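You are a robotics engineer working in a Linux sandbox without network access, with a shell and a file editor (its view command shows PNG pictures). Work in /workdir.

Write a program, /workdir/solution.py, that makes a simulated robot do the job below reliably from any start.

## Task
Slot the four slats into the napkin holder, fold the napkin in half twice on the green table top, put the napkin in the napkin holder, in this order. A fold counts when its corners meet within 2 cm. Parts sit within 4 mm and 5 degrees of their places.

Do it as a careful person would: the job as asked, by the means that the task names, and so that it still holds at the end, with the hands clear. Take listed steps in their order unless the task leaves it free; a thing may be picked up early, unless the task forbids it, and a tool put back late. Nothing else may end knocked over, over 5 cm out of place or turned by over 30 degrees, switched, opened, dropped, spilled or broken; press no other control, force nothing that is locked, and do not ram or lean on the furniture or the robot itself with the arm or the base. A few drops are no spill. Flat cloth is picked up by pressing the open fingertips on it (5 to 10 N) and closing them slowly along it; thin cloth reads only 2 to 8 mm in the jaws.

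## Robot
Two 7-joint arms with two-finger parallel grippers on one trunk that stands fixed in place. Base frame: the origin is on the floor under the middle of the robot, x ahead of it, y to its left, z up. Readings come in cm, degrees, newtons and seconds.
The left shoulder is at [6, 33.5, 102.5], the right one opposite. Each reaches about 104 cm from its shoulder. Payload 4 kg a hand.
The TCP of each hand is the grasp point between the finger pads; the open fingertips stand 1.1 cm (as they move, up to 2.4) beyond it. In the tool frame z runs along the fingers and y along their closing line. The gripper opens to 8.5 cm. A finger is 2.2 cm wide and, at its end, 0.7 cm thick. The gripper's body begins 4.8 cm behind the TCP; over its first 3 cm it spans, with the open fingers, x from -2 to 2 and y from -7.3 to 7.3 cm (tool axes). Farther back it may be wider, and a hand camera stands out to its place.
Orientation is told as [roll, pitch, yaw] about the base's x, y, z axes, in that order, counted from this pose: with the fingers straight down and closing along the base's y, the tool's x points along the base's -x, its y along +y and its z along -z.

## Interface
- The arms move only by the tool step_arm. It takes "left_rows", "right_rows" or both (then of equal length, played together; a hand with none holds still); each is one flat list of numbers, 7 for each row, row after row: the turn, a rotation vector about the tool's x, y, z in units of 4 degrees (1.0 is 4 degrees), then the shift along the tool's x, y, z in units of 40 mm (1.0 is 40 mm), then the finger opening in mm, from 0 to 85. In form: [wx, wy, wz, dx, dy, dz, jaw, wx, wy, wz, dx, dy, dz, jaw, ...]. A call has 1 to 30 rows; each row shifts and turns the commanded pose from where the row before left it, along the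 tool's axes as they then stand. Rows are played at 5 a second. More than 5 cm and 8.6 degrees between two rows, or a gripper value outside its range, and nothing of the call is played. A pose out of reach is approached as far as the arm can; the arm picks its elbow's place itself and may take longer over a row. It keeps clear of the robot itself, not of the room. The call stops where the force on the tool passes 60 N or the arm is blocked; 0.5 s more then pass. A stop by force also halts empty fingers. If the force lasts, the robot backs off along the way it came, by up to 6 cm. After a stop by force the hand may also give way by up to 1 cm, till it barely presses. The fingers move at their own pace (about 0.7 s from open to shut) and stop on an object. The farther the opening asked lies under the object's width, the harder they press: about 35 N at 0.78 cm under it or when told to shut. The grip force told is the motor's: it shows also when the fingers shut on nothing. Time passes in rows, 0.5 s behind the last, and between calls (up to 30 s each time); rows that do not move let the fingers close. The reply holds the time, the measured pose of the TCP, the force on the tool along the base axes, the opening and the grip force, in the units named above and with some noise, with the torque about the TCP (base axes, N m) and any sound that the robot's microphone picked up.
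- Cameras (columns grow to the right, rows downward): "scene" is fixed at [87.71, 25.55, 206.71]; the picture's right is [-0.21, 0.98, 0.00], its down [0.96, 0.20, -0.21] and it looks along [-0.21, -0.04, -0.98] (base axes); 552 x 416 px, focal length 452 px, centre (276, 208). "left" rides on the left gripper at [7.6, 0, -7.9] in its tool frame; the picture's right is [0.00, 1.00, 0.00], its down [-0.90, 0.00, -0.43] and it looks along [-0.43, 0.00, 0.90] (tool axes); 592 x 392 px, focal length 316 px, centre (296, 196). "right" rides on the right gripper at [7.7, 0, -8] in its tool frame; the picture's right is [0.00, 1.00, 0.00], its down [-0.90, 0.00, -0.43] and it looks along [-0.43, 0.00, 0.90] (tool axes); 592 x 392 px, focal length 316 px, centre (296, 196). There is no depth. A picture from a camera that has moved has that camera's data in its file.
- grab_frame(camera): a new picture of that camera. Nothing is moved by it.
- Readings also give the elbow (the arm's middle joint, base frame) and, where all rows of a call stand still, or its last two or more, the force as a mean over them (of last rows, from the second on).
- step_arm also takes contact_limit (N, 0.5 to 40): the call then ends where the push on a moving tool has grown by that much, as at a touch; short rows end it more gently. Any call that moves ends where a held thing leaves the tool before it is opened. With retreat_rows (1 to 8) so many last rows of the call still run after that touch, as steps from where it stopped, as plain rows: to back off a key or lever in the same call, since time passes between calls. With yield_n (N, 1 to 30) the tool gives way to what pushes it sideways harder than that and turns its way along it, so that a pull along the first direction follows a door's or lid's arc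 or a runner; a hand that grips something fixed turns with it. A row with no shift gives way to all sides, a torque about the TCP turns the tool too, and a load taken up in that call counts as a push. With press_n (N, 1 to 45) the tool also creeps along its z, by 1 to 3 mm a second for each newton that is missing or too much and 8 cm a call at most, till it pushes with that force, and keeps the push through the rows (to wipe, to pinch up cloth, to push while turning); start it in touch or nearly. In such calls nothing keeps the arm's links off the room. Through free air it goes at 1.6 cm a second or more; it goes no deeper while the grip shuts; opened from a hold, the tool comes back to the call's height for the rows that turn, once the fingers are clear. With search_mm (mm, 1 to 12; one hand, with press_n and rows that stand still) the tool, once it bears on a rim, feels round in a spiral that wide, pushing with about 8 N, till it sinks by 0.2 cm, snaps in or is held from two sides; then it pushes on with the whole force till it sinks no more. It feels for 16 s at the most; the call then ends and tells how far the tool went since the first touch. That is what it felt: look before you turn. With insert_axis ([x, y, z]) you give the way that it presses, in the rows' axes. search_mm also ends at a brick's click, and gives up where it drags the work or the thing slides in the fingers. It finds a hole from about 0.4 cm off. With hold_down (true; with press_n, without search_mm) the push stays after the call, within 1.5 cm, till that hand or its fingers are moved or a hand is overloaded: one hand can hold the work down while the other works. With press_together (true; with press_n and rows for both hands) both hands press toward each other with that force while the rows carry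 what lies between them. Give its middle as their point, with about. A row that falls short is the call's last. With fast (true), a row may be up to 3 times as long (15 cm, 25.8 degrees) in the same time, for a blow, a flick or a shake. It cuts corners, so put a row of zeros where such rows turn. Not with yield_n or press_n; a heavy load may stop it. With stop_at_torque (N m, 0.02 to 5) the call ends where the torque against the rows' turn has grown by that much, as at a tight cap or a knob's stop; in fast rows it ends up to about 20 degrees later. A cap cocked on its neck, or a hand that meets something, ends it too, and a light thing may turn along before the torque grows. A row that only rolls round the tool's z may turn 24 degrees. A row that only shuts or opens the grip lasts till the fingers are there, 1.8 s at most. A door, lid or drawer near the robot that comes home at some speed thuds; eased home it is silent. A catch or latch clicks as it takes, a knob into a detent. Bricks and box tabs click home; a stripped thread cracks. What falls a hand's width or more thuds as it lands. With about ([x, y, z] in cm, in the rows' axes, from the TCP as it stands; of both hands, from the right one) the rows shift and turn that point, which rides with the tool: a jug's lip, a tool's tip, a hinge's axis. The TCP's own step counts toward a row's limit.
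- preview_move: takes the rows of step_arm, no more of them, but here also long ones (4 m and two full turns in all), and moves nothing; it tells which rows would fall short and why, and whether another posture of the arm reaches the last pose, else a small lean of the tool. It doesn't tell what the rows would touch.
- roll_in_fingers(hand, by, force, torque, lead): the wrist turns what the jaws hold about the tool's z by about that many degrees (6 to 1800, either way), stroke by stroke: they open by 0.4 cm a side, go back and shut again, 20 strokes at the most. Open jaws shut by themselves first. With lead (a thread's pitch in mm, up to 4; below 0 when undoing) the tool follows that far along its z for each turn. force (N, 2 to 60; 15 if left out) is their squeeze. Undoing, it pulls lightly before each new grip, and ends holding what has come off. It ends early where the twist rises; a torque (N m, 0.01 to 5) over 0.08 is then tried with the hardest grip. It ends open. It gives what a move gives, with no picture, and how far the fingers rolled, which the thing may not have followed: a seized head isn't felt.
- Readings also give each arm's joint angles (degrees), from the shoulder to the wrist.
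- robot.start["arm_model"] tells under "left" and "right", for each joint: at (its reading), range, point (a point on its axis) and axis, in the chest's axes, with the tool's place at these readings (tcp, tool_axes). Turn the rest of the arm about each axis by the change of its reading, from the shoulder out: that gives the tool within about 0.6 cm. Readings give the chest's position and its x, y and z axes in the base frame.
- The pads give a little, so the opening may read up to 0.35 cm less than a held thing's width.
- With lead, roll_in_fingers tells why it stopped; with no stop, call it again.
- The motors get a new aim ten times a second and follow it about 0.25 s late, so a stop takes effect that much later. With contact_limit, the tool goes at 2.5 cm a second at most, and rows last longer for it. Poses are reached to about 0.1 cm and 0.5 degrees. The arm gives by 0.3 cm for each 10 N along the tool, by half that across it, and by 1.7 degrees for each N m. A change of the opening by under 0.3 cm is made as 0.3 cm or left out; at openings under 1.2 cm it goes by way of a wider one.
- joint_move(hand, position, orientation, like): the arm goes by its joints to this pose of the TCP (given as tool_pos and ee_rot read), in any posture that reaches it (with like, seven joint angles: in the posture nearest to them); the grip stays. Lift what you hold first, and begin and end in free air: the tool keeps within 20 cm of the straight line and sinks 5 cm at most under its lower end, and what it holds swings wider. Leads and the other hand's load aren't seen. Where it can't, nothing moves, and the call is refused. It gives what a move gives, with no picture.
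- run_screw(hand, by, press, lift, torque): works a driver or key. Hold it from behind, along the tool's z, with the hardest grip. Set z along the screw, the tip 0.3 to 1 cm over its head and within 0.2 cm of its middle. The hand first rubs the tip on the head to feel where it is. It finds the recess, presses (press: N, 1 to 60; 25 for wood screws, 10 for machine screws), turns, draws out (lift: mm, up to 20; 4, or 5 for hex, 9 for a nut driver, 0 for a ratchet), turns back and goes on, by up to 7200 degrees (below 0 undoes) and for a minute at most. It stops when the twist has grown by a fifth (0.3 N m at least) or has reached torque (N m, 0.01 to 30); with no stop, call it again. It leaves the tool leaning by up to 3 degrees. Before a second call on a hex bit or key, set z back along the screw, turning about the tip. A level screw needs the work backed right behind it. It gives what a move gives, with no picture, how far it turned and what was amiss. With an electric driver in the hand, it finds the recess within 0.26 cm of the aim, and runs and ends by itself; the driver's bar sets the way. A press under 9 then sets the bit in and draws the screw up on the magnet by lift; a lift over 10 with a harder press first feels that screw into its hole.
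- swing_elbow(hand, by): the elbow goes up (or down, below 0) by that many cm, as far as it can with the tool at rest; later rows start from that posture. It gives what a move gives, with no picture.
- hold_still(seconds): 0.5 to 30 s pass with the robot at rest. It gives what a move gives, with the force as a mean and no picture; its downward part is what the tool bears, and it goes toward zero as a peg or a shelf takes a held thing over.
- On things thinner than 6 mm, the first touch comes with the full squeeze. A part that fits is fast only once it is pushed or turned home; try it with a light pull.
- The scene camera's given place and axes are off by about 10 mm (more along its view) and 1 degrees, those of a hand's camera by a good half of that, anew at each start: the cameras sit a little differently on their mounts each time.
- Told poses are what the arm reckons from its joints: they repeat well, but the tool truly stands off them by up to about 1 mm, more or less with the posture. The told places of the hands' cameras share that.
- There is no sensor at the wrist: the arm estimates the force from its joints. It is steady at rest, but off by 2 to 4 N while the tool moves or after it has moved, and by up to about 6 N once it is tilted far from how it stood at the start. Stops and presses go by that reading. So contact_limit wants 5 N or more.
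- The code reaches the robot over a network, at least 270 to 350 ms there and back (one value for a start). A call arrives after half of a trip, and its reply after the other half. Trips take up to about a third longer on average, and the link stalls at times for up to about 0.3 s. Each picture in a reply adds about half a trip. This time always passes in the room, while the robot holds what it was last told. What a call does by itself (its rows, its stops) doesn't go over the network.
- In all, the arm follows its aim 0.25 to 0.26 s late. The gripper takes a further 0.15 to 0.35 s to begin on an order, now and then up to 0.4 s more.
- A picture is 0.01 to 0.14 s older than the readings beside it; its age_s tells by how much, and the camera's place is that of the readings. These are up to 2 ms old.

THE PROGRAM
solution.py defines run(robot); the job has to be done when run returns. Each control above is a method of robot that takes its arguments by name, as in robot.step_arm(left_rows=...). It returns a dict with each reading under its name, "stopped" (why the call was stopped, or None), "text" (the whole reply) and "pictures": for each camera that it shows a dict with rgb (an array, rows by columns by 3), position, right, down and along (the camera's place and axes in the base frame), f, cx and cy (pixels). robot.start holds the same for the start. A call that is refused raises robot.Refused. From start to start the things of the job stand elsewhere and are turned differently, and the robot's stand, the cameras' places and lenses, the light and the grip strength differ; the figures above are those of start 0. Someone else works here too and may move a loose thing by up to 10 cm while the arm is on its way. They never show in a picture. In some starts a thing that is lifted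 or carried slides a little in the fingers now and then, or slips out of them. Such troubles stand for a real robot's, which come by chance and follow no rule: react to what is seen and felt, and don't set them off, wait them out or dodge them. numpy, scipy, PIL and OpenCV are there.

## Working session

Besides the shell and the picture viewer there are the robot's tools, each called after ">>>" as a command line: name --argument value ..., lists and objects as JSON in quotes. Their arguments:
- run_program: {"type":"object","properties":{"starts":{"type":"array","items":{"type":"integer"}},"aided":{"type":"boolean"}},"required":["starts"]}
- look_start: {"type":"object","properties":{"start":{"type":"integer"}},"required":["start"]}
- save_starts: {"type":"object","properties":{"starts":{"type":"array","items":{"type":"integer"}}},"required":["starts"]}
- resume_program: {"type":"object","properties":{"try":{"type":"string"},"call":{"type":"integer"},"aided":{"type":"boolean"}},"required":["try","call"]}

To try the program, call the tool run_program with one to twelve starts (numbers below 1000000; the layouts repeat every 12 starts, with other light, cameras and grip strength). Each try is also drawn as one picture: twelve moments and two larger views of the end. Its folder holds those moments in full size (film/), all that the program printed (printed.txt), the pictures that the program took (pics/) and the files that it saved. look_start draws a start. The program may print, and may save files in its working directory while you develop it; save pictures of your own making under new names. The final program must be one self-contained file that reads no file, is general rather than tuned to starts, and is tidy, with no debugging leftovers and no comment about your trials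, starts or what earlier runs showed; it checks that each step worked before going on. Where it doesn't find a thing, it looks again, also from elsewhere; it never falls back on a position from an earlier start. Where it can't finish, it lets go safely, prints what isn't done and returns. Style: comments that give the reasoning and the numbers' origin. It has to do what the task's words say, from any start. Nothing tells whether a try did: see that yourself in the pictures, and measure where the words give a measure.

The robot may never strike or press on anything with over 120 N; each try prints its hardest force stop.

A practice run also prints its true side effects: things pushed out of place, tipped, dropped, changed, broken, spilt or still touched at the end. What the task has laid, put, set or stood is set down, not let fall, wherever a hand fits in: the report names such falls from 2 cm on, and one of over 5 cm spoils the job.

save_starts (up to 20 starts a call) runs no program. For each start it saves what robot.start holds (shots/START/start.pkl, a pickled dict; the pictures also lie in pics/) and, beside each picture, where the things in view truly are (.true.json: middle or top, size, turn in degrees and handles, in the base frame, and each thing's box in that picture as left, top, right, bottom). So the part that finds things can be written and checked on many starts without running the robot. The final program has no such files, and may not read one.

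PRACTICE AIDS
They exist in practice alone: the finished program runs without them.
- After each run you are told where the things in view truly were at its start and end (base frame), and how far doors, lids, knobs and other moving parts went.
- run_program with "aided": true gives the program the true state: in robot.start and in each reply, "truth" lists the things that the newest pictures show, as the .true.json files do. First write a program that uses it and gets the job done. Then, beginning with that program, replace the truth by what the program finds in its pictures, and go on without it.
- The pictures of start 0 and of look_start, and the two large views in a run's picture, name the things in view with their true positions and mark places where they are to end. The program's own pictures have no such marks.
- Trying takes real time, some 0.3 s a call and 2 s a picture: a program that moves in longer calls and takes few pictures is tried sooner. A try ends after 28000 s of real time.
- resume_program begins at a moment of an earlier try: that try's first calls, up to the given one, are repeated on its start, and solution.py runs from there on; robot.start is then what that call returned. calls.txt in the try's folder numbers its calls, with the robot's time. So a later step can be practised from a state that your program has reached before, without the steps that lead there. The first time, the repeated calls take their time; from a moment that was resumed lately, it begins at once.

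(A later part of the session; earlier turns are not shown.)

View /workdir/z.png

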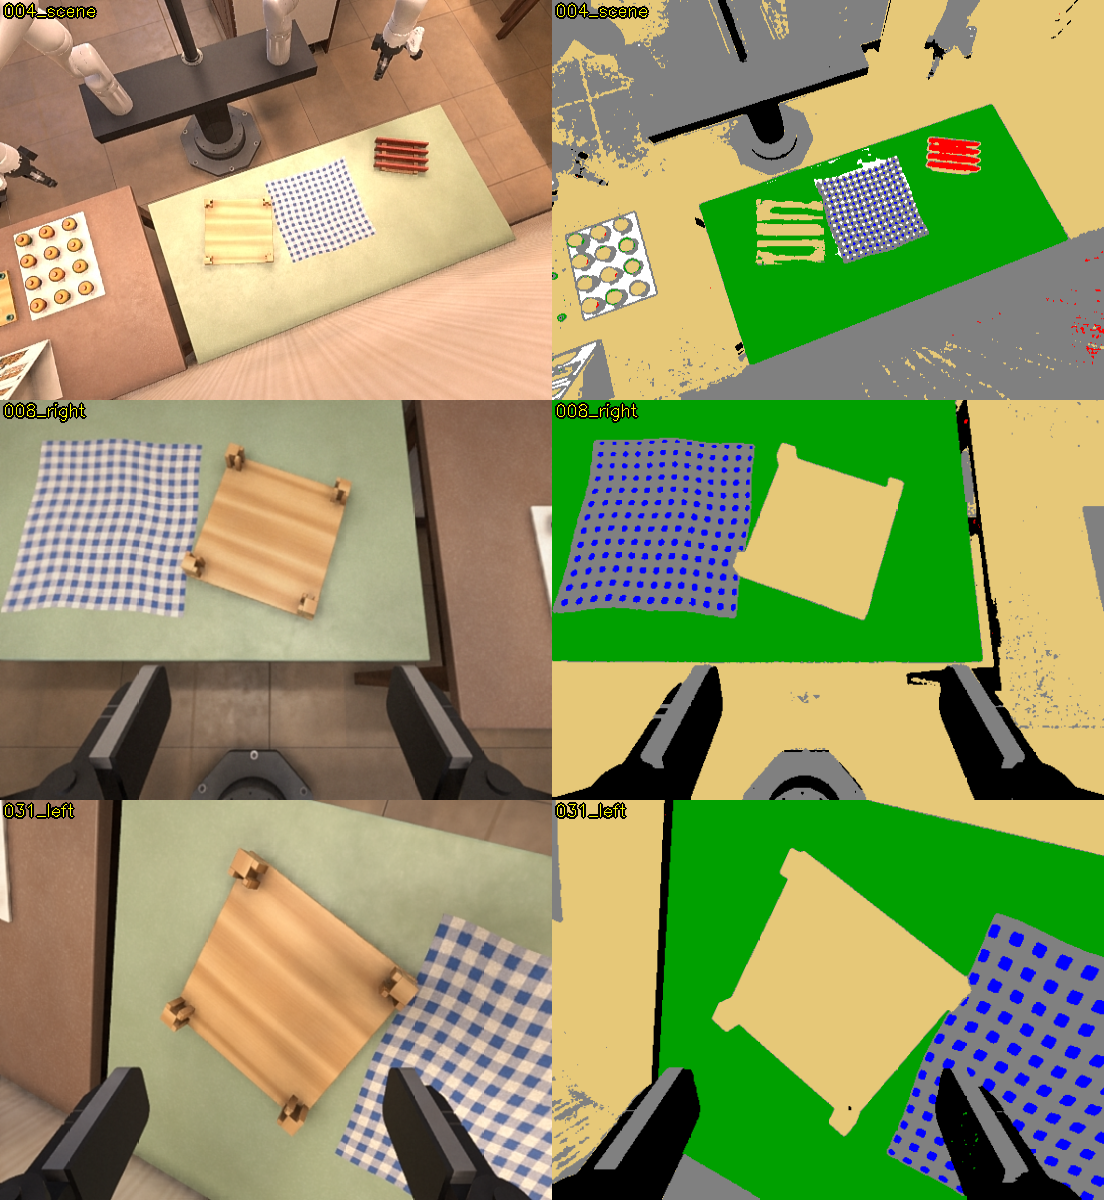

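```bash
cd /workdir; sed -n 897,1390p solution.py
```

```text
# ---------------------------------------------------------------- slats

class Grip:
    """The tool's pose in the frame of a slat."""

    def __init__(self, place, axes):
        self.place, self.axes = np.array(place, float), axes

    @classmethod
    def by_faces(cls, tilt, higher=0.0, along=None):
        """From the top edge, the fingers leaning along the slat. They go as deep as the links behind the pads, which
        flare 3.2 cm from the tips, allow between slats. The usual place along the slat leaves its far end 0.7 cm inside
        the picture, whose border is 6.4 degrees ahead of the fingers; near 32 degrees that is the slat's middle."""
        c, s = math.cos(math.radians(tilt)), math.sin(math.radians(tilt))
        height = 2.42 * c + 1.1 * s - (3.2 * c - 0.25 * s) + higher
        axes = join_axes(0, tilt)
        camera = axes @ CAMERA_PLACE
        sight = camera[0] + (camera[2] + height) * math.tan(math.radians(tilt + 5))
        return cls([max(-4.0, 9.65 + 0.7 - sight) if along is None else along, 0.0, 2.0 + height], axes)

    @classmethod
    def by_edges(cls, tilt, along):
        """For a slat that lies on its face, with the fingertips 0.2 cm above the underside so as not to catch what it
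        lies on."""
        axes = turn_by([-90, 0, 0]) @ join_axes(0, tilt)
        lowest = axes @ [-1.1 * (tilt > 0), 0, tip_reach(4.0)]
        return cls(np.array([along, -0.45 + 0.2, 0.0]) - lowest * [0.5, 1, 0], axes)

    @classmethod
    def between(cls, tool, slat):
        return cls(slat.local(tool[0]), slat.axes.T @ tool[1])

    def tool(self, slat, *opening):
        return (slat.world(self.place), slat.axes @ self.axes, *opening)

    def slat(self, tool):
        axes = tool[1] @ self.axes.T
        return Slat(tool[0] - axes @ self.place, axes)


class Hold(NamedTuple):
    """A way to take a slat. The slat's axes are named as the grip needs them."""
    hand: str
    grip: Grip
    slat: Slat
    opening: float = 2.0  # to come in with
    others: tuple = ()  # the things round it

    @property
    def by_edges(self):
        return self.opening > 4

    @property
    def thickness(self):
        return 4.0 if self.by_edges else 0.9

    @property
    def back(self):
        """The direction that the hand comes from."""
        return self.slat.axes[:, 1 if self.by_edges else 2]


def clearance(points, things):
    return min(thing.distance(points).min() for thing in things)


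def raised(slat, by, direction=UP):
    return Slat(slat.place + direction * by, slat.axes)


class Slatting:
    """Brings the slats into the holder, one at a time, each time starting from what is seen."""
    TILTS = sorted(range(8, 54, 2), key=lambda tilt: abs(tilt - 31))
    # The height of a carried slat over the table. If it slides till it hangs by the pads' corners, one end sinks by
    # 4.5 cm; it then still clears the seated slats.
    CARRY = 10.0

    def __init__(self, bench):
        self.bench, self.arms = bench, bench.arms
        self.grips = {}  # how each hand last took a slat
        self.misses = []  # places of the tool for grips that came to nothing, since a slat was last moved
        self.mishaps = 0

    def run(self):
        bench, hand, reason = self.bench, None, "the slats do not stay in the holder"
        for _ in range(30):
            try:
                view = bench.inspect_holder(hand)
                if bench.seated and not self.within_reach(bench.holder, 0.8):
                    hand = self.fetch_holder()
                elif len(bench.seated) < 4:
                    hand = self.next_slat(view)
                else:
                    return
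            except Mishap as mishap:
                hand, reason, self.mishaps = None, mishap, self.mishaps + 1
                self.let_go()
                if self.mishaps > 15:
                    break
        raise GiveUp(reason)

    # -- finding

    def loose_spots(self, views):
        """Places with red that is not a seated slat, those nearest the holder first, as they may be in the way;
        those on the rim last, where dark wood can look red. Seen edge-on from afar, a slat shows 4 square cm of it."""
        bench = self.bench
        cells, seated = bench.table_cells(2.0, 1.0), [bench.holder.slot(k) for k in bench.seated]
        red = np.any([view.shows(view.without_specks(view.red, bench.level) & ~grow(view.cover(seated), 3), cells)
                      for view in views], axis=0)
        spots = [rectangle(cells[patch & red])[0] for patch in patches(grow(red, 5), 1) if (patch & red).sum() > 15]
        return sorted(spots, key=lambda spot: (bench.inside_rim(spot) < 2, apart(spot, bench.holder.place)))

    def racks(self, views):
        """What is wooden on the table besides the holder, as plain blocks. They are 0.5 cm lower than the rack's teeth,
        so that a slat lying on those stays in the fingers' reach."""
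        bench = self.bench
        cells = bench.table_cells(0.4, -2.0)
        wood = np.any([view.shows(view.without_specks(view.wood, bench.level), cells) for view in views], axis=0)
        wood &= np.all([view.shows(view.wood | view.red | view.dark, cells) for view in views], axis=0)
        wood &= bench.holder.distance(cells) > 4
        blocks = [rectangle(cells[patch & wood]) for patch in patches(grow(wood, 6), 1) if (patch & wood).sum() > 100]
        return [Thing(middle, turn_z(turn), [([0, 0, 0], [*sides / 2 + 0.3, 0.9])]) for middle, sides, turn in blocks]

    def next_slat(self, holder_view):
        bench = self.bench
        overviews = itertools.chain([[holder_view, bench.look("scene")]], ([view] for view in bench.sweep()))
        for attempt, overview in enumerate(overviews):
            for spot in self.loose_spots(overview):
                hand = bench.nearer_hand(spot)
                # From above and from either side; from other sides if what was seen before may have misled.
                ahead = azimuth_of(spot - self.arms.shoulder[hand]) + (0, 25, -25)[(attempt + self.mishaps) % 3]
                slants = [unit(ahead + turn)[:2] * lean for turn, lean in ((65, 38), (-65, 38), (0, 0))]
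                views = [bench.look_at(hand, spot, 31, slant) for slant in slants]
                slats = find_slats(views, spot, bench.level, [bench.holder.slot(k) for k in bench.seated])
                if slats:
                    return self.handle(slats, [bench.holder] + self.racks(views))
        raise Mishap("a slat is missing")

    # -- planning

    def reaches(self, hand, grip, slat, back=UP, spare=0.8):
        return all(self.arms.margin(hand, *grip.tool(raised(slat, by, back))) > spare for by in (0, 6.5))

    def room(self, hold):
        """How near the open hand comes to the slat or to anything round it on its way in; none if it would touch the
        table, or if the slat could not then be lifted."""
        place, axes = hold.grip.tool(hold.slat)
        points = place + gripper_points(hold.opening) @ axes.T
        if points[:, 2].min() < self.bench.level + 0.12 or any(
                clearance(hold.slat.world(Slat.body) + UP * by, hold.others) < -0.35 for by in (1, 2)):
            return 0.0
        way_in = np.vstack([points + hold.back * by for by in (0, 1.5, 3, 5)])
        return min(clearance(way_in, hold.others), (hold.opening - hold.thickness) / 2)

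    def feasible(self, holds):
        """Those in reach and with room, but none near where the same slat has twice been missed."""
        def misses(hold):
            offsets = [np.abs(hold.slat.local(place) - hold.grip.place) for place in self.misses]
            return sum((offset < [4.5, 1.5, 1.5]).all() for offset in offsets)

        return [hold for hold in holds if hold.back[2] > 0.7 and self.reaches(*hold[:3], hold.back)
                and misses(hold) < 2 and self.room(hold) > 0.12]

    def roomiest(self, holds):
        """The first that has the 0.5 cm to spare by which a slat in a heap may be misjudged, else the best."""
        return max(self.feasible(holds), key=lambda hold: min(self.room(hold), 0.5), default=None)

    @staticmethod
    def face_holds(jobs, grips):
        return [Hold(hand, grip, slat.flipped(way, 1), 2.0, others)
                for (slat, others), grip, hand, way in itertools.product(jobs, grips, HANDS, (1, -1))]

    @staticmethod
    def edge_holds(jobs, places):
        choices = itertools.product(jobs, (0, 10, 20, 30, 40), (5.6, 4.7), places, (1, -1), HANDS)
        return [Hold(hand, Grip.by_edges(tilt, along), s.flipped(way, way * np.sign(s.axes[2, 1])), opening, others)
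                for (s, others), tilt, opening, along, way, hand in choices if abs(s.axes[2, 1]) > 0.5]

    def seats(self, hand, grip, slot, spare=0.8):
        """Whether the hand reaches the slot, also with the slat pitched as it goes in."""
        return (self.reaches(hand, grip, slot, UP, spare)
                and self.reaches(hand, grip, raised(slot.moved([0, 0, 0, 0, -7, 0]), 3), 0 * UP, spare))

    def slots_for(self, hand, grip):
        """The empty sides, each with its direction, in which this hand can seat a slat held that way."""
        bench = self.bench
        return [(k, way) for k in range(4) for way in (1, -1)
                if k not in bench.seated and self.seats(hand, grip, bench.holder.slot(k).flipped(way, 1))]

    def within_reach(self, holder, spare):
        """Whether each empty side can be filled, and the hands need not lean onto the slats to lay the napkin in,
        which they would from 86 cm on."""
        ways = list(itertools.product(HANDS, map(Grip.by_faces, self.TILTS[::3]), (1, -1)))
        return max(apart(holder.place, shoulder) for shoulder in self.arms.shoulder.values()) < 87 - spare and all(
            any(self.seats(hand, grip, holder.slot(k).flipped(way, 1), spare) for hand, grip, way in ways)
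            for k in range(4) if k not in self.bench.seated)

    def free_places(self):
        """Upright poses that leave room for the hand, far enough inside the rim for a slat to topple. Bare table comes
        first, as a slat may wrinkle the napkin, and then nearness to the holder. None runs along the napkin's edge."""
        bench = self.bench
        taken, middles = bench.taken_places()[::3], bench.table_cells(2.0, -6.0, 2.5).reshape(-1, 3)
        slats = [Slat(middle, turn_z(turn)) for middle in middles for turn in range(10, 180, 20)
                 if max(apart(middle, shoulder) for shoulder in self.arms.shoulder.values()) < 95]
        slats = [slat for slat in slats if bench.inside_rim(slat.world(CUBE * Slat.boxes[0, 1])).min() > 5
                 and slat.distance(taken).min() > 5.5]
        slats.sort(key=lambda slat: ((slat.distance(bench.cloth) < 1).any(), apart(slat.place, bench.holder.place)))
        return [slat.flipped(way, 1) for slat in slats for way in (1, -1)]

    def relay_places(self):
        """The free places from which a hand can take a slat on to an empty side, with some reach to spare."""
        takers = [(hand, grip) for grip in map(Grip.by_faces, self.TILTS[::3]) for hand in HANDS
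                  if self.slots_for(hand, grip)]
        return [place for place in self.free_places() if any(
            self.reaches(hand, grip, place.flipped(way, 1), UP, 1.6) for hand, grip in takers for way in (1, -1))]

    def handle(self, slats, obstacles):
        """Takes one of the slats a step on: into a side, to where the other hand reaches it, back on its edge, or out
        of a heap. Returns the hand that is left over the holder, if any."""
        bench = self.bench
        slats = [s.flipped(1, 1 if s.axes[2, 2] > 0 else -1) for s in slats]
        # Whatever lies on top goes first; of a row, the one that is nearest the robot.
        slats.sort(key=lambda s: (-round(s.place[2] - bench.level - 2.6), s.place[0]))
        jobs = [(s, obstacles + [o for o in slats if o is not s]) for s in slats]
        grips = [Grip.by_faces(tilt) for tilt in self.TILTS]
        holds = self.feasible(self.face_holds(jobs, grips))
        beyond_reach = [slat for slat in slats if self.in_rack(slat) and not any(
            self.reaches(*hold[:3]) for hold in self.face_holds([(slat, ())], grips))]
        for hold in holds:
            # If the last slat in the rack is out of reach, the first one draws the rack nearer while it still can.
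            if beyond_reach and self.in_rack(hold.slat):
                inward = unit(azimuth_of(self.arms.shoulder[hold.hand] - hold.slat.place))
                return self.drag(hold, [raised(hold.slat, 2.2, inward)])
            sides = self.slots_for(hold.hand, hold.grip)
            if sides:
                self.seat(hold.hand, self.take(hold), *sides[0])
                return hold.hand
        places = self.relay_places()
        for hold, place in itertools.product(holds, places):
            if self.reaches(hold.hand, hold.grip, place):
                return self.stand(hold.hand, self.take(hold), place)
        # Held near the end that the fingers lean towards, a slat leaves its middle to the other hand.
        hold = self.roomiest(self.edge_holds(jobs, (5.5, 8.2)))
        if hold:
            return self.turn_up(hold, places)
        # Any other grip serves to lay it where the usual ones work: by the near end of a flat slat that is far off, or
        # by the free end or the top 0.9 cm of one that another leans on.
        grips = [Grip.by_faces(tilt, higher, along)
                 for higher, tilt, along in itertools.product((1.0, 2.3), (0, 15, 30), (0, 4, -4, 8.2, -8.2))]
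        hold = self.roomiest(self.edge_holds(jobs, (0, -5.5, -8.2)) + self.face_holds(jobs, grips))
        if hold:
            self.take(hold)
            return self.set_down(hold.hand, self.free_places() if hold.by_edges else places + self.free_places())
        for slat, others in jobs:
            if not self.in_rack(slat):
                return self.shift(slat, others)
        self.misses.clear()
        raise Mishap("a slat in the rack cannot be taken")

    def in_rack(self, slat):
        """The rack's floor is 0.5 cm high."""
        return slat.axes[2, 2] > 0.98 and 0.25 < slat.place[2] - 2.0 - self.bench.level < 0.8

    # -- doing

    def close_on(self, hold, freedom):
        """Comes over the slat, measures it once more from there, and grips it. Returns the grip as it came out."""
        bench, arms = self.bench, self.arms
        hand, grip, slat, opening, others = hold
        self.misses.append(grip.tool(slat)[0])
        bench.go({hand: [grip.tool(raised(slat, 6.5, hold.back), 6.5)]})
        view = bench.look(hand)
        hidden = view.cover(thing for thing in others if isinstance(thing, Slat))
        slat = fit(slat, [view], freedom, (10, 6, 4, 3, 2), hidden={view: hidden})
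        if slat.support[0] < 0.3 or filled_share(slat, [view]) < 0.78:
            raise Mishap("the slat is no longer where it was")
        bench.go({hand: [grip.tool(raised(slat, by, hold.back), opening) for by in (6.0, 4.0, 3.7, 3.7)]})
        if not arms.move(hand, grip.tool(slat, opening), step=0.8, contact_limit=9):
            raise Mishap("the fingers met something")
        arms.grip([hand], hold.thickness + 0.4, 0, 0)
        if not -0.45 < arms.width(hand) - hold.thickness < 0.3:
            arms.grip([hand], *[arms.width(hand) + 1.2] * 2)
            raise Mishap("the slat is not alone in the fingers, or not at all")
        self.misses.clear()
        # The pads centre the slat and turn it square to themselves; along them it stays as it lay.
        found = Grip.between(arms.pose(hand), slat)
        closing = np.abs(grip.axes[:, 1]).round()
        turn = Rotation.from_matrix(found.axes @ grip.axes.T).as_rotvec(degrees=True)
        self.grips[hand] = Grip(found.place * (1 - closing), turn_by(turn * closing) @ grip.axes)
        return self.grips[hand]

    def take(self, hold):
        bench, hand = self.bench, hold.hand
        bench.rest(OTHER[hand])
        if self.arms.pose(hand)[0][2] < bench.level + 13:
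            bench.rise([hand], 6)
        grip = self.close_on(hold, [0.4, 0.2, 0.15, 1, 1, 1])
        bench.rise([hand], max(3.5, bench.level + self.CARRY - hold.slat.lowest()))
        self.check_held(hand)
        return grip

    def check_held(self, hand):
        if self.arms.width(hand) < 0.45:
            raise Mishap("the slat slipped out")

    def carry(self, hand, grip, goal):
        """Over everything on the table, and bowed away from its near edge, beyond which a slat could not be saved."""
        bench, arms = self.bench, self.arms
        start, end, way = arms.pose(hand), grip.tool(goal), []
        length, turn = apart(start[0], end[0]), np.abs(arms.angles(hand, *start) - arms.angles(hand, *end)).sum()
        for share in np.linspace(0, 1, int(max(length / 3.6, turn / 7)) + 3)[1:]:
            place, axes = arms.between(hand, start, end, share)
            bow = min(1.0, 4 * share, 4 - 4 * share) * max(0.0, 14 - bench.inside_rim(place))
            place = place + bench.table.axes[:, 0] * bow * min(1.0, length / 30)
            place = place + UP * max(0.0, bench.level + self.CARRY - grip.slat((place, axes)).lowest()) * (share < 1)
            inward = unit(azimuth_of(arms.shoulder[hand] - place))
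            way.append((place + inward * max(0.0, arms.posture(hand, place, axes)[0] - 72.6), axes))
        whole = arms.follow({hand: way}, 4.6)
        self.check_held(hand)
        if not whole:
            raise Mishap("the slat could not be carried there")

    def seat(self, hand, grip, side, way):
        """The slots taper by 2 mm on each side, but lengthwise there is 1 mm of play and no lead-in. So the near end
        goes in first, 3 mm short of its post; it is slid up to the post, which puts the far end right, and the far end
        is then lowered."""
        bench, arms = self.bench, self.arms
        slot = bench.holder.slot(side).flipped(way, 1)
        self.carry(hand, grip, raised(slot, bench.level + self.CARRY - slot.lowest()))
        view = bench.look(hand)
        self.check_held(hand)
        expected = grip.slat(view.tool())
        held = fit(expected, [view], [0.4, 0.1, 0.3, 0, 1, 0.3], (14, 9, 5, 3, 2))
        # A slat that sinks or turns in the fingers stays on the line of sight. Only its thickness in the picture tells
        # of that, to about 0.8 cm.
        slid = fit(held, [view], [2, 0.1, 2, 0, 15, 0.5], (5, 4, 3, 3, 2))
        runs_on = view.shows(view.red, held.world([10.0, 0, 2.0]))  # past its far end and out of the picture
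        if (runs_on or held.support[0] < 0.25 or apart(held.place, expected.place) > 1
                or slid.lowest() < expected.lowest() - 1.3):
            self.grips[hand] = Grip.between(view.tool(), slid)
            raise Mishap("the slat has slid in the fingers")
        hidden = grow(view.cover([held]) | view.dark, 1)
        if not still_there(bench.holder, view, hidden):
            raise Mishap("the holder is no longer where it was")
        holder = fit(bench.holder, [view], [0.12, 0.12, 0, 0, 0, 0.15], (4, 3, 2), hidden={view: hidden})
        seen, slot = Grip.between(view.tool(), held), holder.slot(side).flipped(way, 1)

        def pose(short, height, pitch):
            """The near lower corner so far from the slot's end and above its floor."""
            axes = slot.axes @ turn_by([0, -pitch, 0])
            corner = slot.world([short - Holder.SLOT_END, 0, height - 2.0])
            return seen.tool(Slat(corner + axes @ [9.65, 0, 2.0], axes))

        bench.go({hand: [pose(0.4, 5.0, 7), pose(0.4, 4.0, 7)]}, 1.5)
        # The end's face leans over the post by 1.1 cm x tan(pitch); 1 mm more makes sure of the touch.
        way_in = [pose(0.4, 2.1, 7)] * 2 + [pose(0.02 * pitch - 0.1, 2.1, pitch) for pitch in (7, 7, 5.5, 4, 2.5, 1, 0)]
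        arms.move(hand, *way_in, pose(0.0, -0.5, 0), step=0.45, contact_limit=9)
        self.check_held(hand)
        if arms.pose(hand)[0][2] - pose(0, 0, 0)[0][2] > 1.0:
            raise Mishap("the slat does not go in")
        self.release(hand)

    def release(self, hand):
        self.arms.grip([hand], *(self.arms.width(hand) + more for more in (0.6, 1.5, 1.5)))
        self.bench.rise([hand], 4)
        self.bench.rise([hand], 6, 6.0)

    def stand(self, hand, grip, place):
        self.carry(hand, grip, raised(place, self.CARRY))
        self.arms.move(hand, grip.tool(raised(place, 2.2)), step=2.0)
        # A push levels a slat that has turned in the fingers.
        self.arms.move(hand, grip.tool(raised(place, -0.4)), step=0.45, contact_limit=8)
        self.release(hand)

    def fetch_holder(self):
        """Takes the holder by a seated slat and slides it within reach, by as little of the 5 cm and 30 degrees that
        count as out of place as will do."""
        bench, holder = self.bench, self.bench.holder
        inward = [holder.axes.T @ unit(azimuth_of(shoulder - holder.place)) for shoulder in self.arms.shoulder.values()]
        changes = [np.r_[way * by, 0, 0, turn] for way in inward for by in range(14) for turn in range(-24, 25, 4)]
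        for change in sorted(changes, key=lambda c: (np.linalg.norm(c[:3]) / 5) ** 4 + (c[5] / 30) ** 4):
            if not self.within_reach(holder.moved(change), 1.6):
                continue
            for tilt, hand, k, way in itertools.product(self.TILTS, HANDS, bench.seated, (1, -1)):
                grip = Grip.by_faces(tilt)
                slats = [holder.moved(change * share).slot(k).flipped(way, 1) for share in np.linspace(0, 1, 9)]
                if self.reaches(hand, grip, slats[0]) and self.reaches(hand, grip, slats[-1]):
                    self.drag(Hold(hand, grip, slats[0]), slats[1:])
                    bench.holder = holder.moved(change)
                    return hand
        raise GiveUp("the holder stands out of reach")

    def drag(self, hold, way):
        """Takes a slat through these poses, and with it what it stands in."""
        self.bench.rest(OTHER[hold.hand])
        grip = self.close_on(hold, [0.1, 0.1, 0.05, 0, 0, 0.5])
        self.arms.move(hold.hand, *map(grip.tool, way), step=0.5, contact_limit=20)
        self.release(hold.hand)

    def turn_up(self, hold, places):
        """A slat that lies on its face is lifted by its edges and rolled by 45 degrees; the other hand, leaning 45
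        degrees the other way, takes it by its faces."""
        bench, arms, hand, taker = self.bench, self.arms, hold.hand, OTHER[hold.hand]
        grips = sorted((Grip.by_faces(t) for t in self.TILTS if t > 22), key=lambda g: not self.slots_for(taker, g))
        # Both arms reach best midway between the shoulders; 12 cm up, the leaning hands clear a filled holder.
        best = (arms.shoulder["left"] + arms.shoulder["right"]) / 2 + [62, 12, 0]
        meetings = sorted(bench.table_cells(12.0, -15.0, 3.0).reshape(-1, 3), key=lambda p: apart(p, best))
        for second, meeting, turn in itertools.product(grips, meetings[:40], (0, 15, -15)):
            offered = Slat(meeting, turn_z(turn) @ turn_by([90 - 45 * SIDE[hand], 0, 0]))
            taken = offered.flipped(1, SIDE[hand])
            if (self.reaches(hand, hold.grip, offered, offered.axes[:, 1], 2.5)
                    and self.reaches(taker, second, taken, 2 * taken.axes[:, 2], 2.5)):
                break
        else:
            raise GiveUp("there is no room to turn a slat upright")
        grip = self.take(hold)
        self.carry(hand, grip, offered)
        taken = grip.slat(arms.pose(hand)).flipped(1, SIDE[hand])
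        bench.go({taker: [second.tool(raised(taken, 13, taken.axes[:, 2]), 6.5)]})
        self.check_held(hand)
        second = self.close_on(Hold(taker, second, taken, 2.6), [0.5, 0.5, 0.1, 1, 0.5, 5])
        place, axes = arms.pose(hand)
        arms.grip([hand], 4.8, 5.8, 5.8)
        bench.go({hand: [(place + offered.axes[:, 1] * by, axes) for by in (2.5, 6.5)]}, 2.0)
        bench.rest(hand)
        sides = self.slots_for(taker, second)
        if sides:
            self.seat(taker, second, *sides[0])
            return taker
        return self.set_down(taker, places)

    def shift(self, slat, others):
        """Where no grip fits or reaches, a fingertip pressed on the slat draws it towards where one does."""
        bench, arms = self.bench, self.arms
        hand = bench.nearer_hand(slat.place)

        def gain(shift):
            """A grip, room for a finger all round, and nearness to the arm; its middle stays 5 cm inside the rim."""
            moved = raised(slat, 1, shift)
            return (2 * bool(self.feasible(self.edge_holds([(moved, others)], (8.2, -8.2))))
                    + min(2.0, clearance(moved.world(Slat.body), others))
                    - 0.2 * apart(moved.place, arms.shoulder[hand]) + min(0.0, bench.inside_rim(moved.place) - 5))

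        shift = max((unit(azimuth) * by for by in (2, 4) for azimuth in range(0, 360, 30)), key=gain)
        top = slat.place + UP * min(Slat.boxes[0, 1] / np.maximum(np.abs(slat.axes[2]), 1e-6))
        outward = azimuth_of(top - arms.shoulder[hand])
        for tilt in range(0, 50, 5):
            axes = join_axes(outward, *unit(outward)[:2] * tilt)
            place = top - axes[:, 2] * tip_reach(0) + UP * 1.1 * abs(axes[2, 0])
            if min(arms.margin(hand, place + p, axes) for p in (shift, 8 * UP)) > 1:
                break
        bench.rest(OTHER[hand])
        bench.go({hand: [(place + 8 * UP, axes, 0), (place + 1.5 * UP, axes, 0)]})
        arms.move(hand, (place - 0.8 * UP, axes), step=0.45, contact_limit=6)
        arms.move(hand, (arms.pose(hand)[0] + shift, axes), step=0.5, press_n=5)
        self.misses.clear()
        bench.rise([hand], 10)

    def let_go(self):
        """After a mishap: the hands come up, and a slat still held is set down on clear table."""
        bench, arms = self.bench, self.arms
        for hand in HANDS:
            height = arms.pose(hand)[0][2] - bench.level
            if height < 11:
                bench.rise([hand], 12 - height, 0 if arms.holds(hand) else max(arms.jaw[hand], 1.6))
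        for hand in sorted(HANDS, key=arms.holds):
            for _ in range(3):
                try:
                    if arms.holds(hand):
                        self.set_down(hand, self.free_places())
                    bench.rest(hand)
                    break
                except Mishap:
                    bench.rise([hand], bench.level + 24 - arms.pose(hand)[0][2])
                    arms.reset_posture(hand)
            if arms.holds(hand):
                raise GiveUp("a slat cannot be set down")

    def set_down(self, hand, places):
        """Sets the slat down as it is held, on the first of the places that needs no wide turn. A flat one has to lie
        within 70 cm of a shoulder, where an upright hand can take it again."""
        grip = self.grips[hand]
        if self.arms.width(hand) > 3:
            places = [Slat(p.place - 1.55 * UP, p.axes @ turn_by([90, 0, 0])) for p in places
                      if min(apart(p.place, shoulder) for shoulder in self.arms.shoulder.values()) < 70]
        now = grip.slat(self.arms.pose(hand)).axes[:, 0]
        for place in sorted(places, key=lambda p: p.axes[:, 0] @ now < 0.4):
            if self.reaches(hand, grip, place):
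                return self.stand(hand, grip, place)
        raise Mishap("there is no room to set a slat down")
```

```bash
cd /workdir; sed -n 1390,1800p solution.py
```

```text
# ---------------------------------------------------------------- napkin

def key(x=0.0, y=0.0, z=0.0, lean=0.0, turn=0.0, opening=0.0):
    """A state of the hands at the napkin, or a change of one: a place in the rim's frame, the fingers' lean away from
    the robot, a turn about the vertical, and the opening."""
    return np.array([x, y, z, lean, turn, opening], float)


INWARD = np.array([key(y=-SIDE[hand]) for hand in HANDS])  # each hand 1 cm towards the other


def path(keys, pitch):
    """A key for each row, from the first (left out) through the others, at `pitch` cm or 5 x `pitch` degrees."""
    counts = [math.ceil(np.linalg.norm((b - a) * key(1, 1, 1, 0.2, 0.2), axis=-1).max() / pitch)
              for a, b in zip(keys, keys[1:])]
    return [k for a, b, count in zip(keys, keys[1:], counts) for k in np.linspace(a, b, count + 1)[1:]]


def arc(start, end, bulge, count):
    """Keys on a parabola whose middle stands off the straight line by `bulge`."""
    return [start + (end - start) * t + bulge * 4 * t * (1 - t) for t in np.linspace(0, 1, count + 1)[1:]]


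class Hem:
    """How the two hands hold an edge of the napkin that overhangs the table's rim.

    A pinch from above leaves a pleat and a loose corner, and may miss the lower layers. At the rim one finger gets
    under the edge, and the pads take all layers flat by their faces, a known way from the corners.
    The fingers lean 33 degrees away from the robot, as far as the elbows allow there. A hand's lean to the side only
    turns its pads in their own plane: it keeps the left wrist bent and clear of the right hand's camera, and it gives
    the right hand more reach."""
    LEAN = 33
    BITE = key(0.3, 0, 0.5, LEAN)  # where the fingertips meet: the lower one just clears the rim on its way there

    def __init__(self, napkin, side_leans, insets):
        self.y = napkin.corners[:2, 1].mean()
        self.bite = self.BITE + key(y=self.y)
        self.across = dict(zip(HANDS, napkin.corners[:2, 1] - self.y))
        self.flaps = np.array([key(self.BITE[0] - x) for x in napkin.corners[:2, 0]])  # the cloth behind the fingertips
        self.flap = self.flaps[:, 0].mean()
        self.hanging = napkin.sides[0] - 0.8 - self.flap  # and before them; bulges and blur add 0.8 cm to an outline
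        # On an edge of under 15.3 cm the hands would touch each other, so they take it nearer its corners.
        cramped = max(0.0, 15.3 - np.ptp(napkin.corners[:2, 1])) / 2
        self.side_leans, self.insets = dict(zip(HANDS, side_leans)), dict(zip(HANDS, np.subtract(insets, cramped)))

    def fingertips(self, hand, state):
        """The place and axes of this hand's fingertips when the key is that of the middle between both hands."""
        frame = turn_z(state[4]) @ turn_by([0, -state[3], 0])
        slant = abs(math.sin(math.radians(self.side_leans[hand])))
        # The pads, 1.1 cm to either side, keep off the very corner, which droops most and would be doubled over.
        across = self.across[hand] - SIDE[hand] * (self.insets[hand] + self.flap * slant)
        return (state[:3] + frame @ [0, across, 1.1 * slant],
                frame @ turn_by([self.side_leans[hand], 0, 0]) @ join_axes(90))

    def way_in(self):
        """Keys of the lower fingertips: down before the overhang, under it, and up to the bite as the jaws shut."""
        *before, under = (key(x, 0, z, opening=8) for x, z in ((-5, 3), (-4, -2.8), (-1.2, -2.8)))
        return [self.bite + k for k in [*before, *np.linspace(under, key(), 13)]]

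    def ready(self):
        """Above the way in, the hands 4 cm further apart each, to spare their cameras while they turn into place."""
        return self.bite + key(-7.5, 0, 7.5, opening=8) - 4 * INWARD


class Folding:
    """Folds the napkin twice and lays it in the holder, each step starting from what is seen.
    Places are in the rim's frame: x into the table, y to the left, z up from the table top."""

    def __init__(self, bench):
        self.bench, self.arms = bench, bench.arms
        # The table's outline in the scene picture takes in about 1 cm of its side; the first survey corrects the rest.
        self.rim = Rim(bench.table.world([1 - bench.table.boxes[0, 1, 0], 0, 0]), bench.table.axes)
        self.napkin = None  # its outline at the last survey
        self.obstacles = None  # the y of all else that stands on the table
        self.hem = None  # while the hands are at an edge
        self.side = None  # of the open napkin's outline
        self.folds = 0
        self.open_end = 0.0  # after the second fold, the direction of the side opposite its crease

    def run(self):
        for _ in range(7):
            try:
                spot = self.search()
                for _ in range(12):
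                    if apart(self.rim.world(spot), self.bench.holder.place) > 12:
                        spot = self.next_step(self.survey(spot))
                    elif self.lies_inside():
                        return
                raise GiveUp("the napkin does not do as it should")
            except Mishap as mishap:
                reason = mishap
                self.let_go()
        raise GiveUp(reason)

    def next_step(self, napkin):
        """Does what the outline calls for, and returns where that leaves the napkin."""
        if not self.folds:
            self.side = napkin.sides.max()
        halved = napkin.sides < 0.75 * self.side
        self.folds, self.obstacles = int(halved.sum()), self.find_obstacles()
        # The edge to be taken next has to face the robot: a short end of the strip, the open end of the packet.
        turn = -90 - napkin.turn if halved[0] else -napkin.turn
        if self.folds == 2:
            self.open_end = napkin.turn + 90 * round((self.open_end - napkin.turn) / 90)
            turn = wrap(225 - self.open_end) - 45
        if abs(turn) > 20 or napkin.corners[:, 0].min() < -0.8:
            return self.arrange(turn)
        # Layers that miss each other widen the outline; a corner that is turned over or a heap hollows it.
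        due = np.where(halved, self.side / 2 + 0.4, self.side)
        if np.abs(napkin.sides - due).max() > 2.5 or napkin.fullness < 0.78:
            raise Mishap("the napkin does not lie flat and square")
        return (self.fold, self.fold_over, self.put_away)[self.folds]()

    # -- finding

    def search(self):
        """Roughly where the napkin is."""
        for view in self.bench.sweep():
            points = cloth_points(view, self.rim)
            if points is not None:
                return rectangle(points)[0]
        raise Mishap("the napkin is not to be seen")

    def survey(self, spot):
        """Measures the napkin from 48 cm, which takes it in whole. The camera stays 7 cm inside the rim, where the arm
        reaches that high, and aims 7 cm to the right, so that the fingers cover none of the cloth."""
        for _ in range(3):
            slant = self.rim.axes[:2, 0] * math.degrees(math.atan2(spot[0] - 7, 46))
            view = self.bench.look_at("left", self.rim.world(spot - [0, 7, 0]), 48, slant, 90)
            if self.rim.support is None:
                hidden = {view: view.distance_to(view.blue, self.bench.level) < 3}
                rim = fit(self.rim, [view], [2, 0, 0, 0, 0, 2], (30, 20, 10, 5, 3, 2), hidden=hidden)
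                if rim.support[0] < 0.3:
                    raise Mishap("the table's edge is not to be seen")
                self.rim = rim
            points = cloth_points(view, self.rim)
            if points is None:
                break
            self.napkin = Outline(points)
            if apart(self.napkin.middle, spot) < 6:
                return self.napkin
            spot = self.napkin.middle
        raise Mishap("the napkin is not where it was")

    def check_unmoved(self):
        """Bare table shows within the outline if the napkin was moved while the hands were on their way."""
        napkin, scene = self.napkin, self.bench.look("scene")
        inner = napkin.corners + 2.2 * np.array([unit(napkin.turn + a) for a in (-45, 45, 135, -135)])
        ring = np.linspace(inner, np.roll(inner, 1, axis=0), 25).reshape(-1, 3)
        if scene.shows(grow(scene.green, -1), self.rim.world(ring)).mean() > 0.08:
            raise Mishap("the napkin has been moved")

    def find_obstacles(self):
        taken = self.rim.local(self.bench.taken_places())
        return taken[taken[:, 0] < 45, 1]  # the napkin never lies further back once it is worked on

    def lane(self, room, wish):
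        """The y with that much free table to either side, or as much as there is, nearest the wish (base frame)."""
        return max(self.napkin.middle[1] + np.arange(-14, 14.1, 0.25),
                   key=lambda y: min(np.abs(self.obstacles - y).min(), room) - 0.01 * abs(self.rim.place[1] + y - wish))

    def find_corners(self, hover, expected, outward):
        """With the held edge hovering short of the corners on the table, each hand's camera sees its own one. Returns
        for each hand the key that would put its held corner over that one, which should be near the key `expected`."""
        errors = {}
        for up in (0, 2.5):
            if up:
                self.carry([hover + key(z=up)], step=1.3)
            for hand in HANDS:
                place = expected[:3] + [0, self.hem.across[hand], 0]
                corner = cloth_corner(self.bench.look(hand), self.rim, place, np.array([outward, SIDE[hand]]))
                if corner is not None:
                    errors[hand] = key(*corner - place)
            if len(errors) == 2:
                break
        if not errors:
            raise Mishap("the napkin's lower corners are not to be seen")
        return expected + [errors.get(hand, errors.get(OTHER[hand])) for hand in HANDS]

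    # -- moving

    def tips(self, hand, point, axes, opening):
        """The pose that has the fingertips at this point. Near the end of its reach the hand leans outward about
        them, which brings the wrist back."""
        tip, axes = self.rim.world(point), self.rim.axes @ axes
        tilt = np.cross(unit(azimuth_of(tip - self.arms.shoulder[hand])), UP)
        for extra in range(40):
            leaning = turn_by(tilt * extra) @ axes
            place = tip - leaning[:, 2] * tip_reach(opening)
            if self.arms.posture(hand, place, leaning)[0] < 72:
                break
        return place, leaning, opening

    def slide(self, hand, *keys):
        """Presses the open fingertips on the cloth and takes it along through the keys. The pads grip it better than
        the table does, and 8.5 cm apart they turn it too. 6 N is enough, and leaves no dent."""
        bench, arms = self.bench, self.arms

        def poses(states, up):
            return [self.tips(hand, state[:3] + UP * up, join_axes(state[4]), 8.5) for state in states]

        bench.rest(OTHER[hand])
        bench.go({hand: poses([keys[0] + key(z=z) for z in (8, 3)], 0)})
        bench.go({hand: poses(keys[:1], 0.5)}, 1.0)
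        self.check_unmoved()
        arms.grip([hand], *[8.5] * 6, press_n=6)
        depth = arms.pose(hand)[0][2] - poses(keys[:1], 0)[0][0][2]
        arms.move(hand, *poses([*path(keys, 0.8), keys[-1]], depth), press_n=6)
        bench.go({hand: poses([keys[-1] + key(z=z) for z in (1.5, 4, 9)], 0)})

    def pose(self, hand, state, still=0):
        """With `still`, the key tells the place of the far (1) or near (-1) fingertip instead of the middle of both."""
        point, axes = self.hem.fingertips(hand, state)
        return self.tips(hand, point - still * axes[:, 1] * state[5] / 2, axes, state[5])

    def carry(self, keys, still=0, step=4.0):
        """Takes both hands through the keys, each one key for both or a pair."""
        self.bench.go({hand: [self.pose(hand, np.broadcast_to(pair, (2, 6))[i], still) for pair in keys]
                       for i, hand in enumerate(HANDS)}, step)
        if not np.any(keys[-1][..., 5]) and not self.holds_hem():
            raise Mishap("the napkin is not in the fingers")

    def holds_hem(self):
        """Even one layer keeps the shut jaws 0.2 cm apart."""
        return all(self.arms.jaw[hand] == 0 and self.arms.width(hand) > 0.08 for hand in HANDS)

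    def release(self, state, still, steps):
        """Opens to 1.6 cm, waits for the fingers, and draws them off in steps of (opening, ahead, up)."""
        ahead, steps = unit(np.mean(state[..., 4])), [(1.6, 0, 0)] * 4 + steps
        self.carry([state + key(*ahead * x + UP * z, opening=opening) for opening, x, z in steps], still)
        self.hem = None

    # -- the steps

    def arrange(self, turn):
        """Turns the napkin about its middle, just far enough inside the rim for its corners to swing past. It ends
        where both arms reach it well: the strip, which the right hand has to follow furthest, more to the right."""
        napkin = self.napkin
        radius = np.hypot(*napkin.sides) / 2
        heading = napkin.turn + 90 * (turn < 45)
        start = key(*napkin.middle, turn=heading)
        # The cloth twists a little under the fingers and stays 2.5 % behind.
        turned = key(radius + 0.5, self.lane(radius + 1.5, 26), 0, turn=heading + 1.025 * turn)
        keys = [start, turned]
        if self.folds == 1:
            keys.append(turned + key(y=self.lane(napkin.sides.min() / 2 + 2, 20.5) - turned[1]))
        self.slide("left", *keys)
        self.open_end += turn
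        return keys[-1][:3]

    def to_rim(self, lane, overhang):
        """Draws the napkin by its near edge, so that it is pulled and stays flat, till that edge overhangs the rim."""
        for _ in range(3):
            left, right = self.napkin.corners[:2]
            edge, turn = (left + right) / 2, azimuth_of(left - right) - 90
            # More than 2 cm aside would wrinkle it.
            goal = np.array([-overhang, edge[1] + np.clip(lane - edge[1], -2, 2), 0])
            self.slide("left", key(*edge + unit(turn) * 5, turn=turn), key(*goal + [5, 0, 0]))
            napkin = self.survey(self.napkin.middle + goal - edge)
            napkin.corners[:2, 0] -= 0.3  # the overhang droops by 20 degrees and looks that much shorter than it is
            misses = napkin.corners[:2, 0] + overhang
            if abs(misses.mean()) < 0.65 and np.ptp(misses) < 1.3:
                return
        raise Mishap("the napkin does not come to the table's edge")

    def scoop(self, side_leans, insets):
        hem = self.hem = Hem(self.napkin, side_leans, insets)
        self.carry([hem.ready()], -1)
        self.check_unmoved()
        self.carry(hem.way_in()[:3], -1, 2.5)
        self.carry(hem.way_in()[3:] + [hem.bite] * 3, -1)
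        return hem

    def fold(self):
        """The first fold. The open napkin is longer than the right arm reaches, so it is lifted till it hangs free,
        which also smooths it, and is laid out from near the rim: half of it away from the robot, and the rest back."""
        lane = self.lane(20, 20)
        self.to_rim(lane, 1.9)
        hem = self.scoop((-15, 0), (1.7, 1.7))
        landing, half = 7.5, (hem.hanging + hem.flap) / 2  # the hands need 7.5 cm of table to draw back over
        # The cloth hangs 1 cm before the fingertips, and they go on by 2.5 cm till it lands.
        hung = key(landing - 3.5, lane, hem.hanging + 2, hem.LEAN)
        # It is laid 1.5 cm past its middle, so that the way back rolls the crease into place instead of dragging it.
        laid = key(landing + half + 1.8, lane, hem.hanging - half - 1.5, hem.LEAN)
        hover = key(landing + hem.flap + 4, lane, 4.5, hem.LEAN)
        self.carry(path([hem.bite, key(3, hem.y, 18, hem.LEAN), hung], 2.0))
        self.arms.settle(1.0)  # till it has stopped swinging
        self.carry(path([hung, laid], 1.3))
        self.carry(arc(laid, hover, key(-0.7, 0, 0.7), 10))
        # The pads hold the flap slanting and the cloth stretched: laid flat and let go, its corners come 0.6 cm nearer,
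        # 0.2 cm to the left and 0.2 cm further out.
        corners = self.find_corners(hover, key(landing, lane), -1)
        goal = corners + hem.flaps + key(0.6, -0.2, 0.8, hem.LEAN) + 0.2 * INWARD
        self.carry(path([hover, goal + key(z=1.2), goal], 0.9))
        # The lower finger stays put while the upper one opens, and is then drawn out from under the flap.
        self.release(goal, -1, [(2.6, -1, 0), (3.6, -2, 0.1), (4.6, -3, 0.2), (5, -4, 0.3), (5, -6, 1.3), (5, -5, 9)])
        return np.array([landing + half / 2, lane, 0])

    def fold_over(self):
        """The second fold. The strip's two layers would part if it hung free, so its far half stays on the table. The
        near end is lifted till it has drawn the far end within reach, and is then turned over onto it."""
        self.to_rim(self.lane(self.napkin.sides[1] / 2 + 2, 20.5), 2.2)
        hem = self.scoop((-25, 10), (1.7, 1.7))
        far = 16.5  # half the strip's length: the crease comes to lie at the rim
        # Up at the rim, then on a quarter circle round the crease. The fingers come upright, as the cloth then runs
        # straight out of them.
        rising = [hem.bite, key(-1, hem.y, 3, hem.LEAN), key(-1.5, hem.y, hem.hanging - far + 4.5, 20)]
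        over = [key(far - back, hem.y, up, lean)
                for back, up, lean in ((17, 14, 12), (14.5, 13, 6), (12, 11.7, 3), (9, 9.7, 0), (6.3, 7, 0))]
        self.carry(path(rising + over, 1.2))
        # The fingertips stop short by the flap, which falls forward when they open, and 0.9 cm up, on four layers.
        goal = self.find_corners(over[-1], key(far, hem.y), 1) - hem.flaps + key(-0.2, 0.4, 0.9)
        self.carry(path([over[-1], goal + key(-1.1, 0, 2.7), goal], 0.8))
        self.open_end = 0.0
        # The near finger stays put behind the flap, so that no layer can fall back, while the far one makes way.
        self.release(goal, -1, [(2.6, 0, 0), (3.6, 0, 0.1), (4.4, 0, 0.2), (4.4, 0, 0.2), (4.4, 0.5, 0.6),
                                (4.4, 1, 1.1), (4.4, 1, 2.2), (4.4, -2, 7.2)])
        return np.array([far / 2, hem.y, 0])

    def put_away(self):
        """The packet is taken by its open end, where the pads hold all four layers, so that nothing can swing open.
        Its crease is set down near the holder's far side, and it is laid down towards the robot."""
        bench = self.bench
        Slatting(bench).run()  # measures the holder afresh, and sees that all slats are still seated
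        self.to_rim(self.napkin.middle[1], 2.6)
        # The left pad keeps 3 cm from the first fold's crease, which is stiff enough to prop the jaws open.
        hem = self.scoop((-20, 7), (3.0, 1.7))
        middle, half = self.rim.local(bench.holder.place), (hem.hanging + hem.flap) / 2

        def way_down(turn):
            """The packet passes 2.5 cm over the slats, and at 10 degrees of lean the hands fit between them. They draw
            back about 1.5 cm further than the cloth is long: slack would gather in the lowest layer and push it out."""
            return [key(*middle + unit(turn) * x + UP * z, 10, turn) for x, z in (
                (half, hem.hanging + 6.5), (half + 0.6, hem.hanging + 0.5), (hem.flap - half - 0.2, 1.4))]

        def ease(turn):
            """How well the arms reach that way, and how upright the fingers stay."""
            poses = [(hand, *self.pose(hand, state)) for hand in HANDS for state in way_down(turn)]
            return min(min(self.arms.margin(*pose), 0.5) - pose[2][2, 2] for pose in poses)

        # The far side is one of the two that lie ahead.
        side = (azimuth_of(bench.holder.axes[:, 0]) - azimuth_of(self.rim.axes[:, 0])) % 90
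        turn = max((turn for turn in (side, side - 90) if abs(turn) < 58), key=ease)
        lifted, (over, landed, down) = key(6, hem.y, hem.hanging + 7.5, hem.LEAN), way_down(turn)
        self.carry(path([hem.bite, lifted, over], 1.8))
        self.arms.settle(1.0)
        if not any(still_there(bench.holder, view, grow(view.cloth | view.dark, 2)) for view in map(bench.look, HANDS)):
            raise Mishap("the holder is no longer where it was")
        self.carry(path([over, landed], 1.2) + arc(landed, down, key(*(UP - unit(turn)) * 0.8), 18))
        self.release(down, 0, [(2.6, 0.4, 0.3), (3.6, 0.3, 0.7), (3.6, 0.3, 1), (3.6, 0.2, 1.4), (4.2, 0.1, 2.2),
                               (5, -0.1, 3.3), (6, -0.3, 4.5), (6, -1, 8.5), (6, -2, 14)])
        return middle

    def lies_inside(self):
        """Whether the packet lies between the slats. If it rides on one, it is slid towards the middle."""
        bench = self.bench
        points = cloth_points(bench.inspect_holder(), self.rim, 1.5)
        if points is None:
            raise Mishap("the napkin is not in the holder")
        self.napkin = Outline(points)
        if self.napkin.sides.max() > 0.75 * self.side:
            raise GiveUp("the napkin has come unfolded")
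        if np.abs(bench.holder.local(self.rim.world(points))[:, :2]).max() < Holder.SLOT_LINE:
            return True
        middles = self.napkin.middle, self.rim.local(bench.holder.place)
        self.slide(bench.nearer_hand(bench.holder.place), *(key(x, y, 1.5) for x, y, _ in middles))
        return False

    def let_go(self):
        """After a mishap. Cloth that both hands still hold is lifted till it hangs free and laid out flat again, with
        the held edge back at the rim; there the hands go out the way they came in."""
        bench, hem = self.bench, self.hem
        try:
            if hem and self.holds_hem():
                hung = key(hem.hanging, hem.y, hem.hanging + 2, hem.LEAN)
                bench.rise(HANDS, 8)
                self.carry([hung], step=1.8)
                self.arms.settle(1.0)
                self.carry(path([hung, hem.bite], 1.3))
            if hem and all(self.rim.local(self.arms.pose(hand)[0])[0] < 1.5 for hand in HANDS):
                shut = not any(self.arms.jaw.values())
                self.carry((hem.way_in()[::-1] if shut else []) + [hem.ready()], -1, 2.5)
        except Mishap:
            pass
        self.hem = None
        bench.let_go()


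# ---------------------------------------------------------------- the job

def run(robot):
    bench, folding = Bench(robot), None
    try:
        bench.calibrate()
        Slatting(bench).run()
        folding = Folding(bench)
        folding.run()
    except (GiveUp, Mishap) as reason:
        print(f"Not done ({reason}): {4 - len(bench.seated)} of the 4 slats, {2 - (folding.folds if folding else 0)} "
              "of the 2 folds, and putting the napkin in the holder.")
    try:
        bench.let_go()
        bench.rest(*HANDS)
    except Mishap as reason:
        print(f"Not done ({reason}): drawing the hands back.")
```

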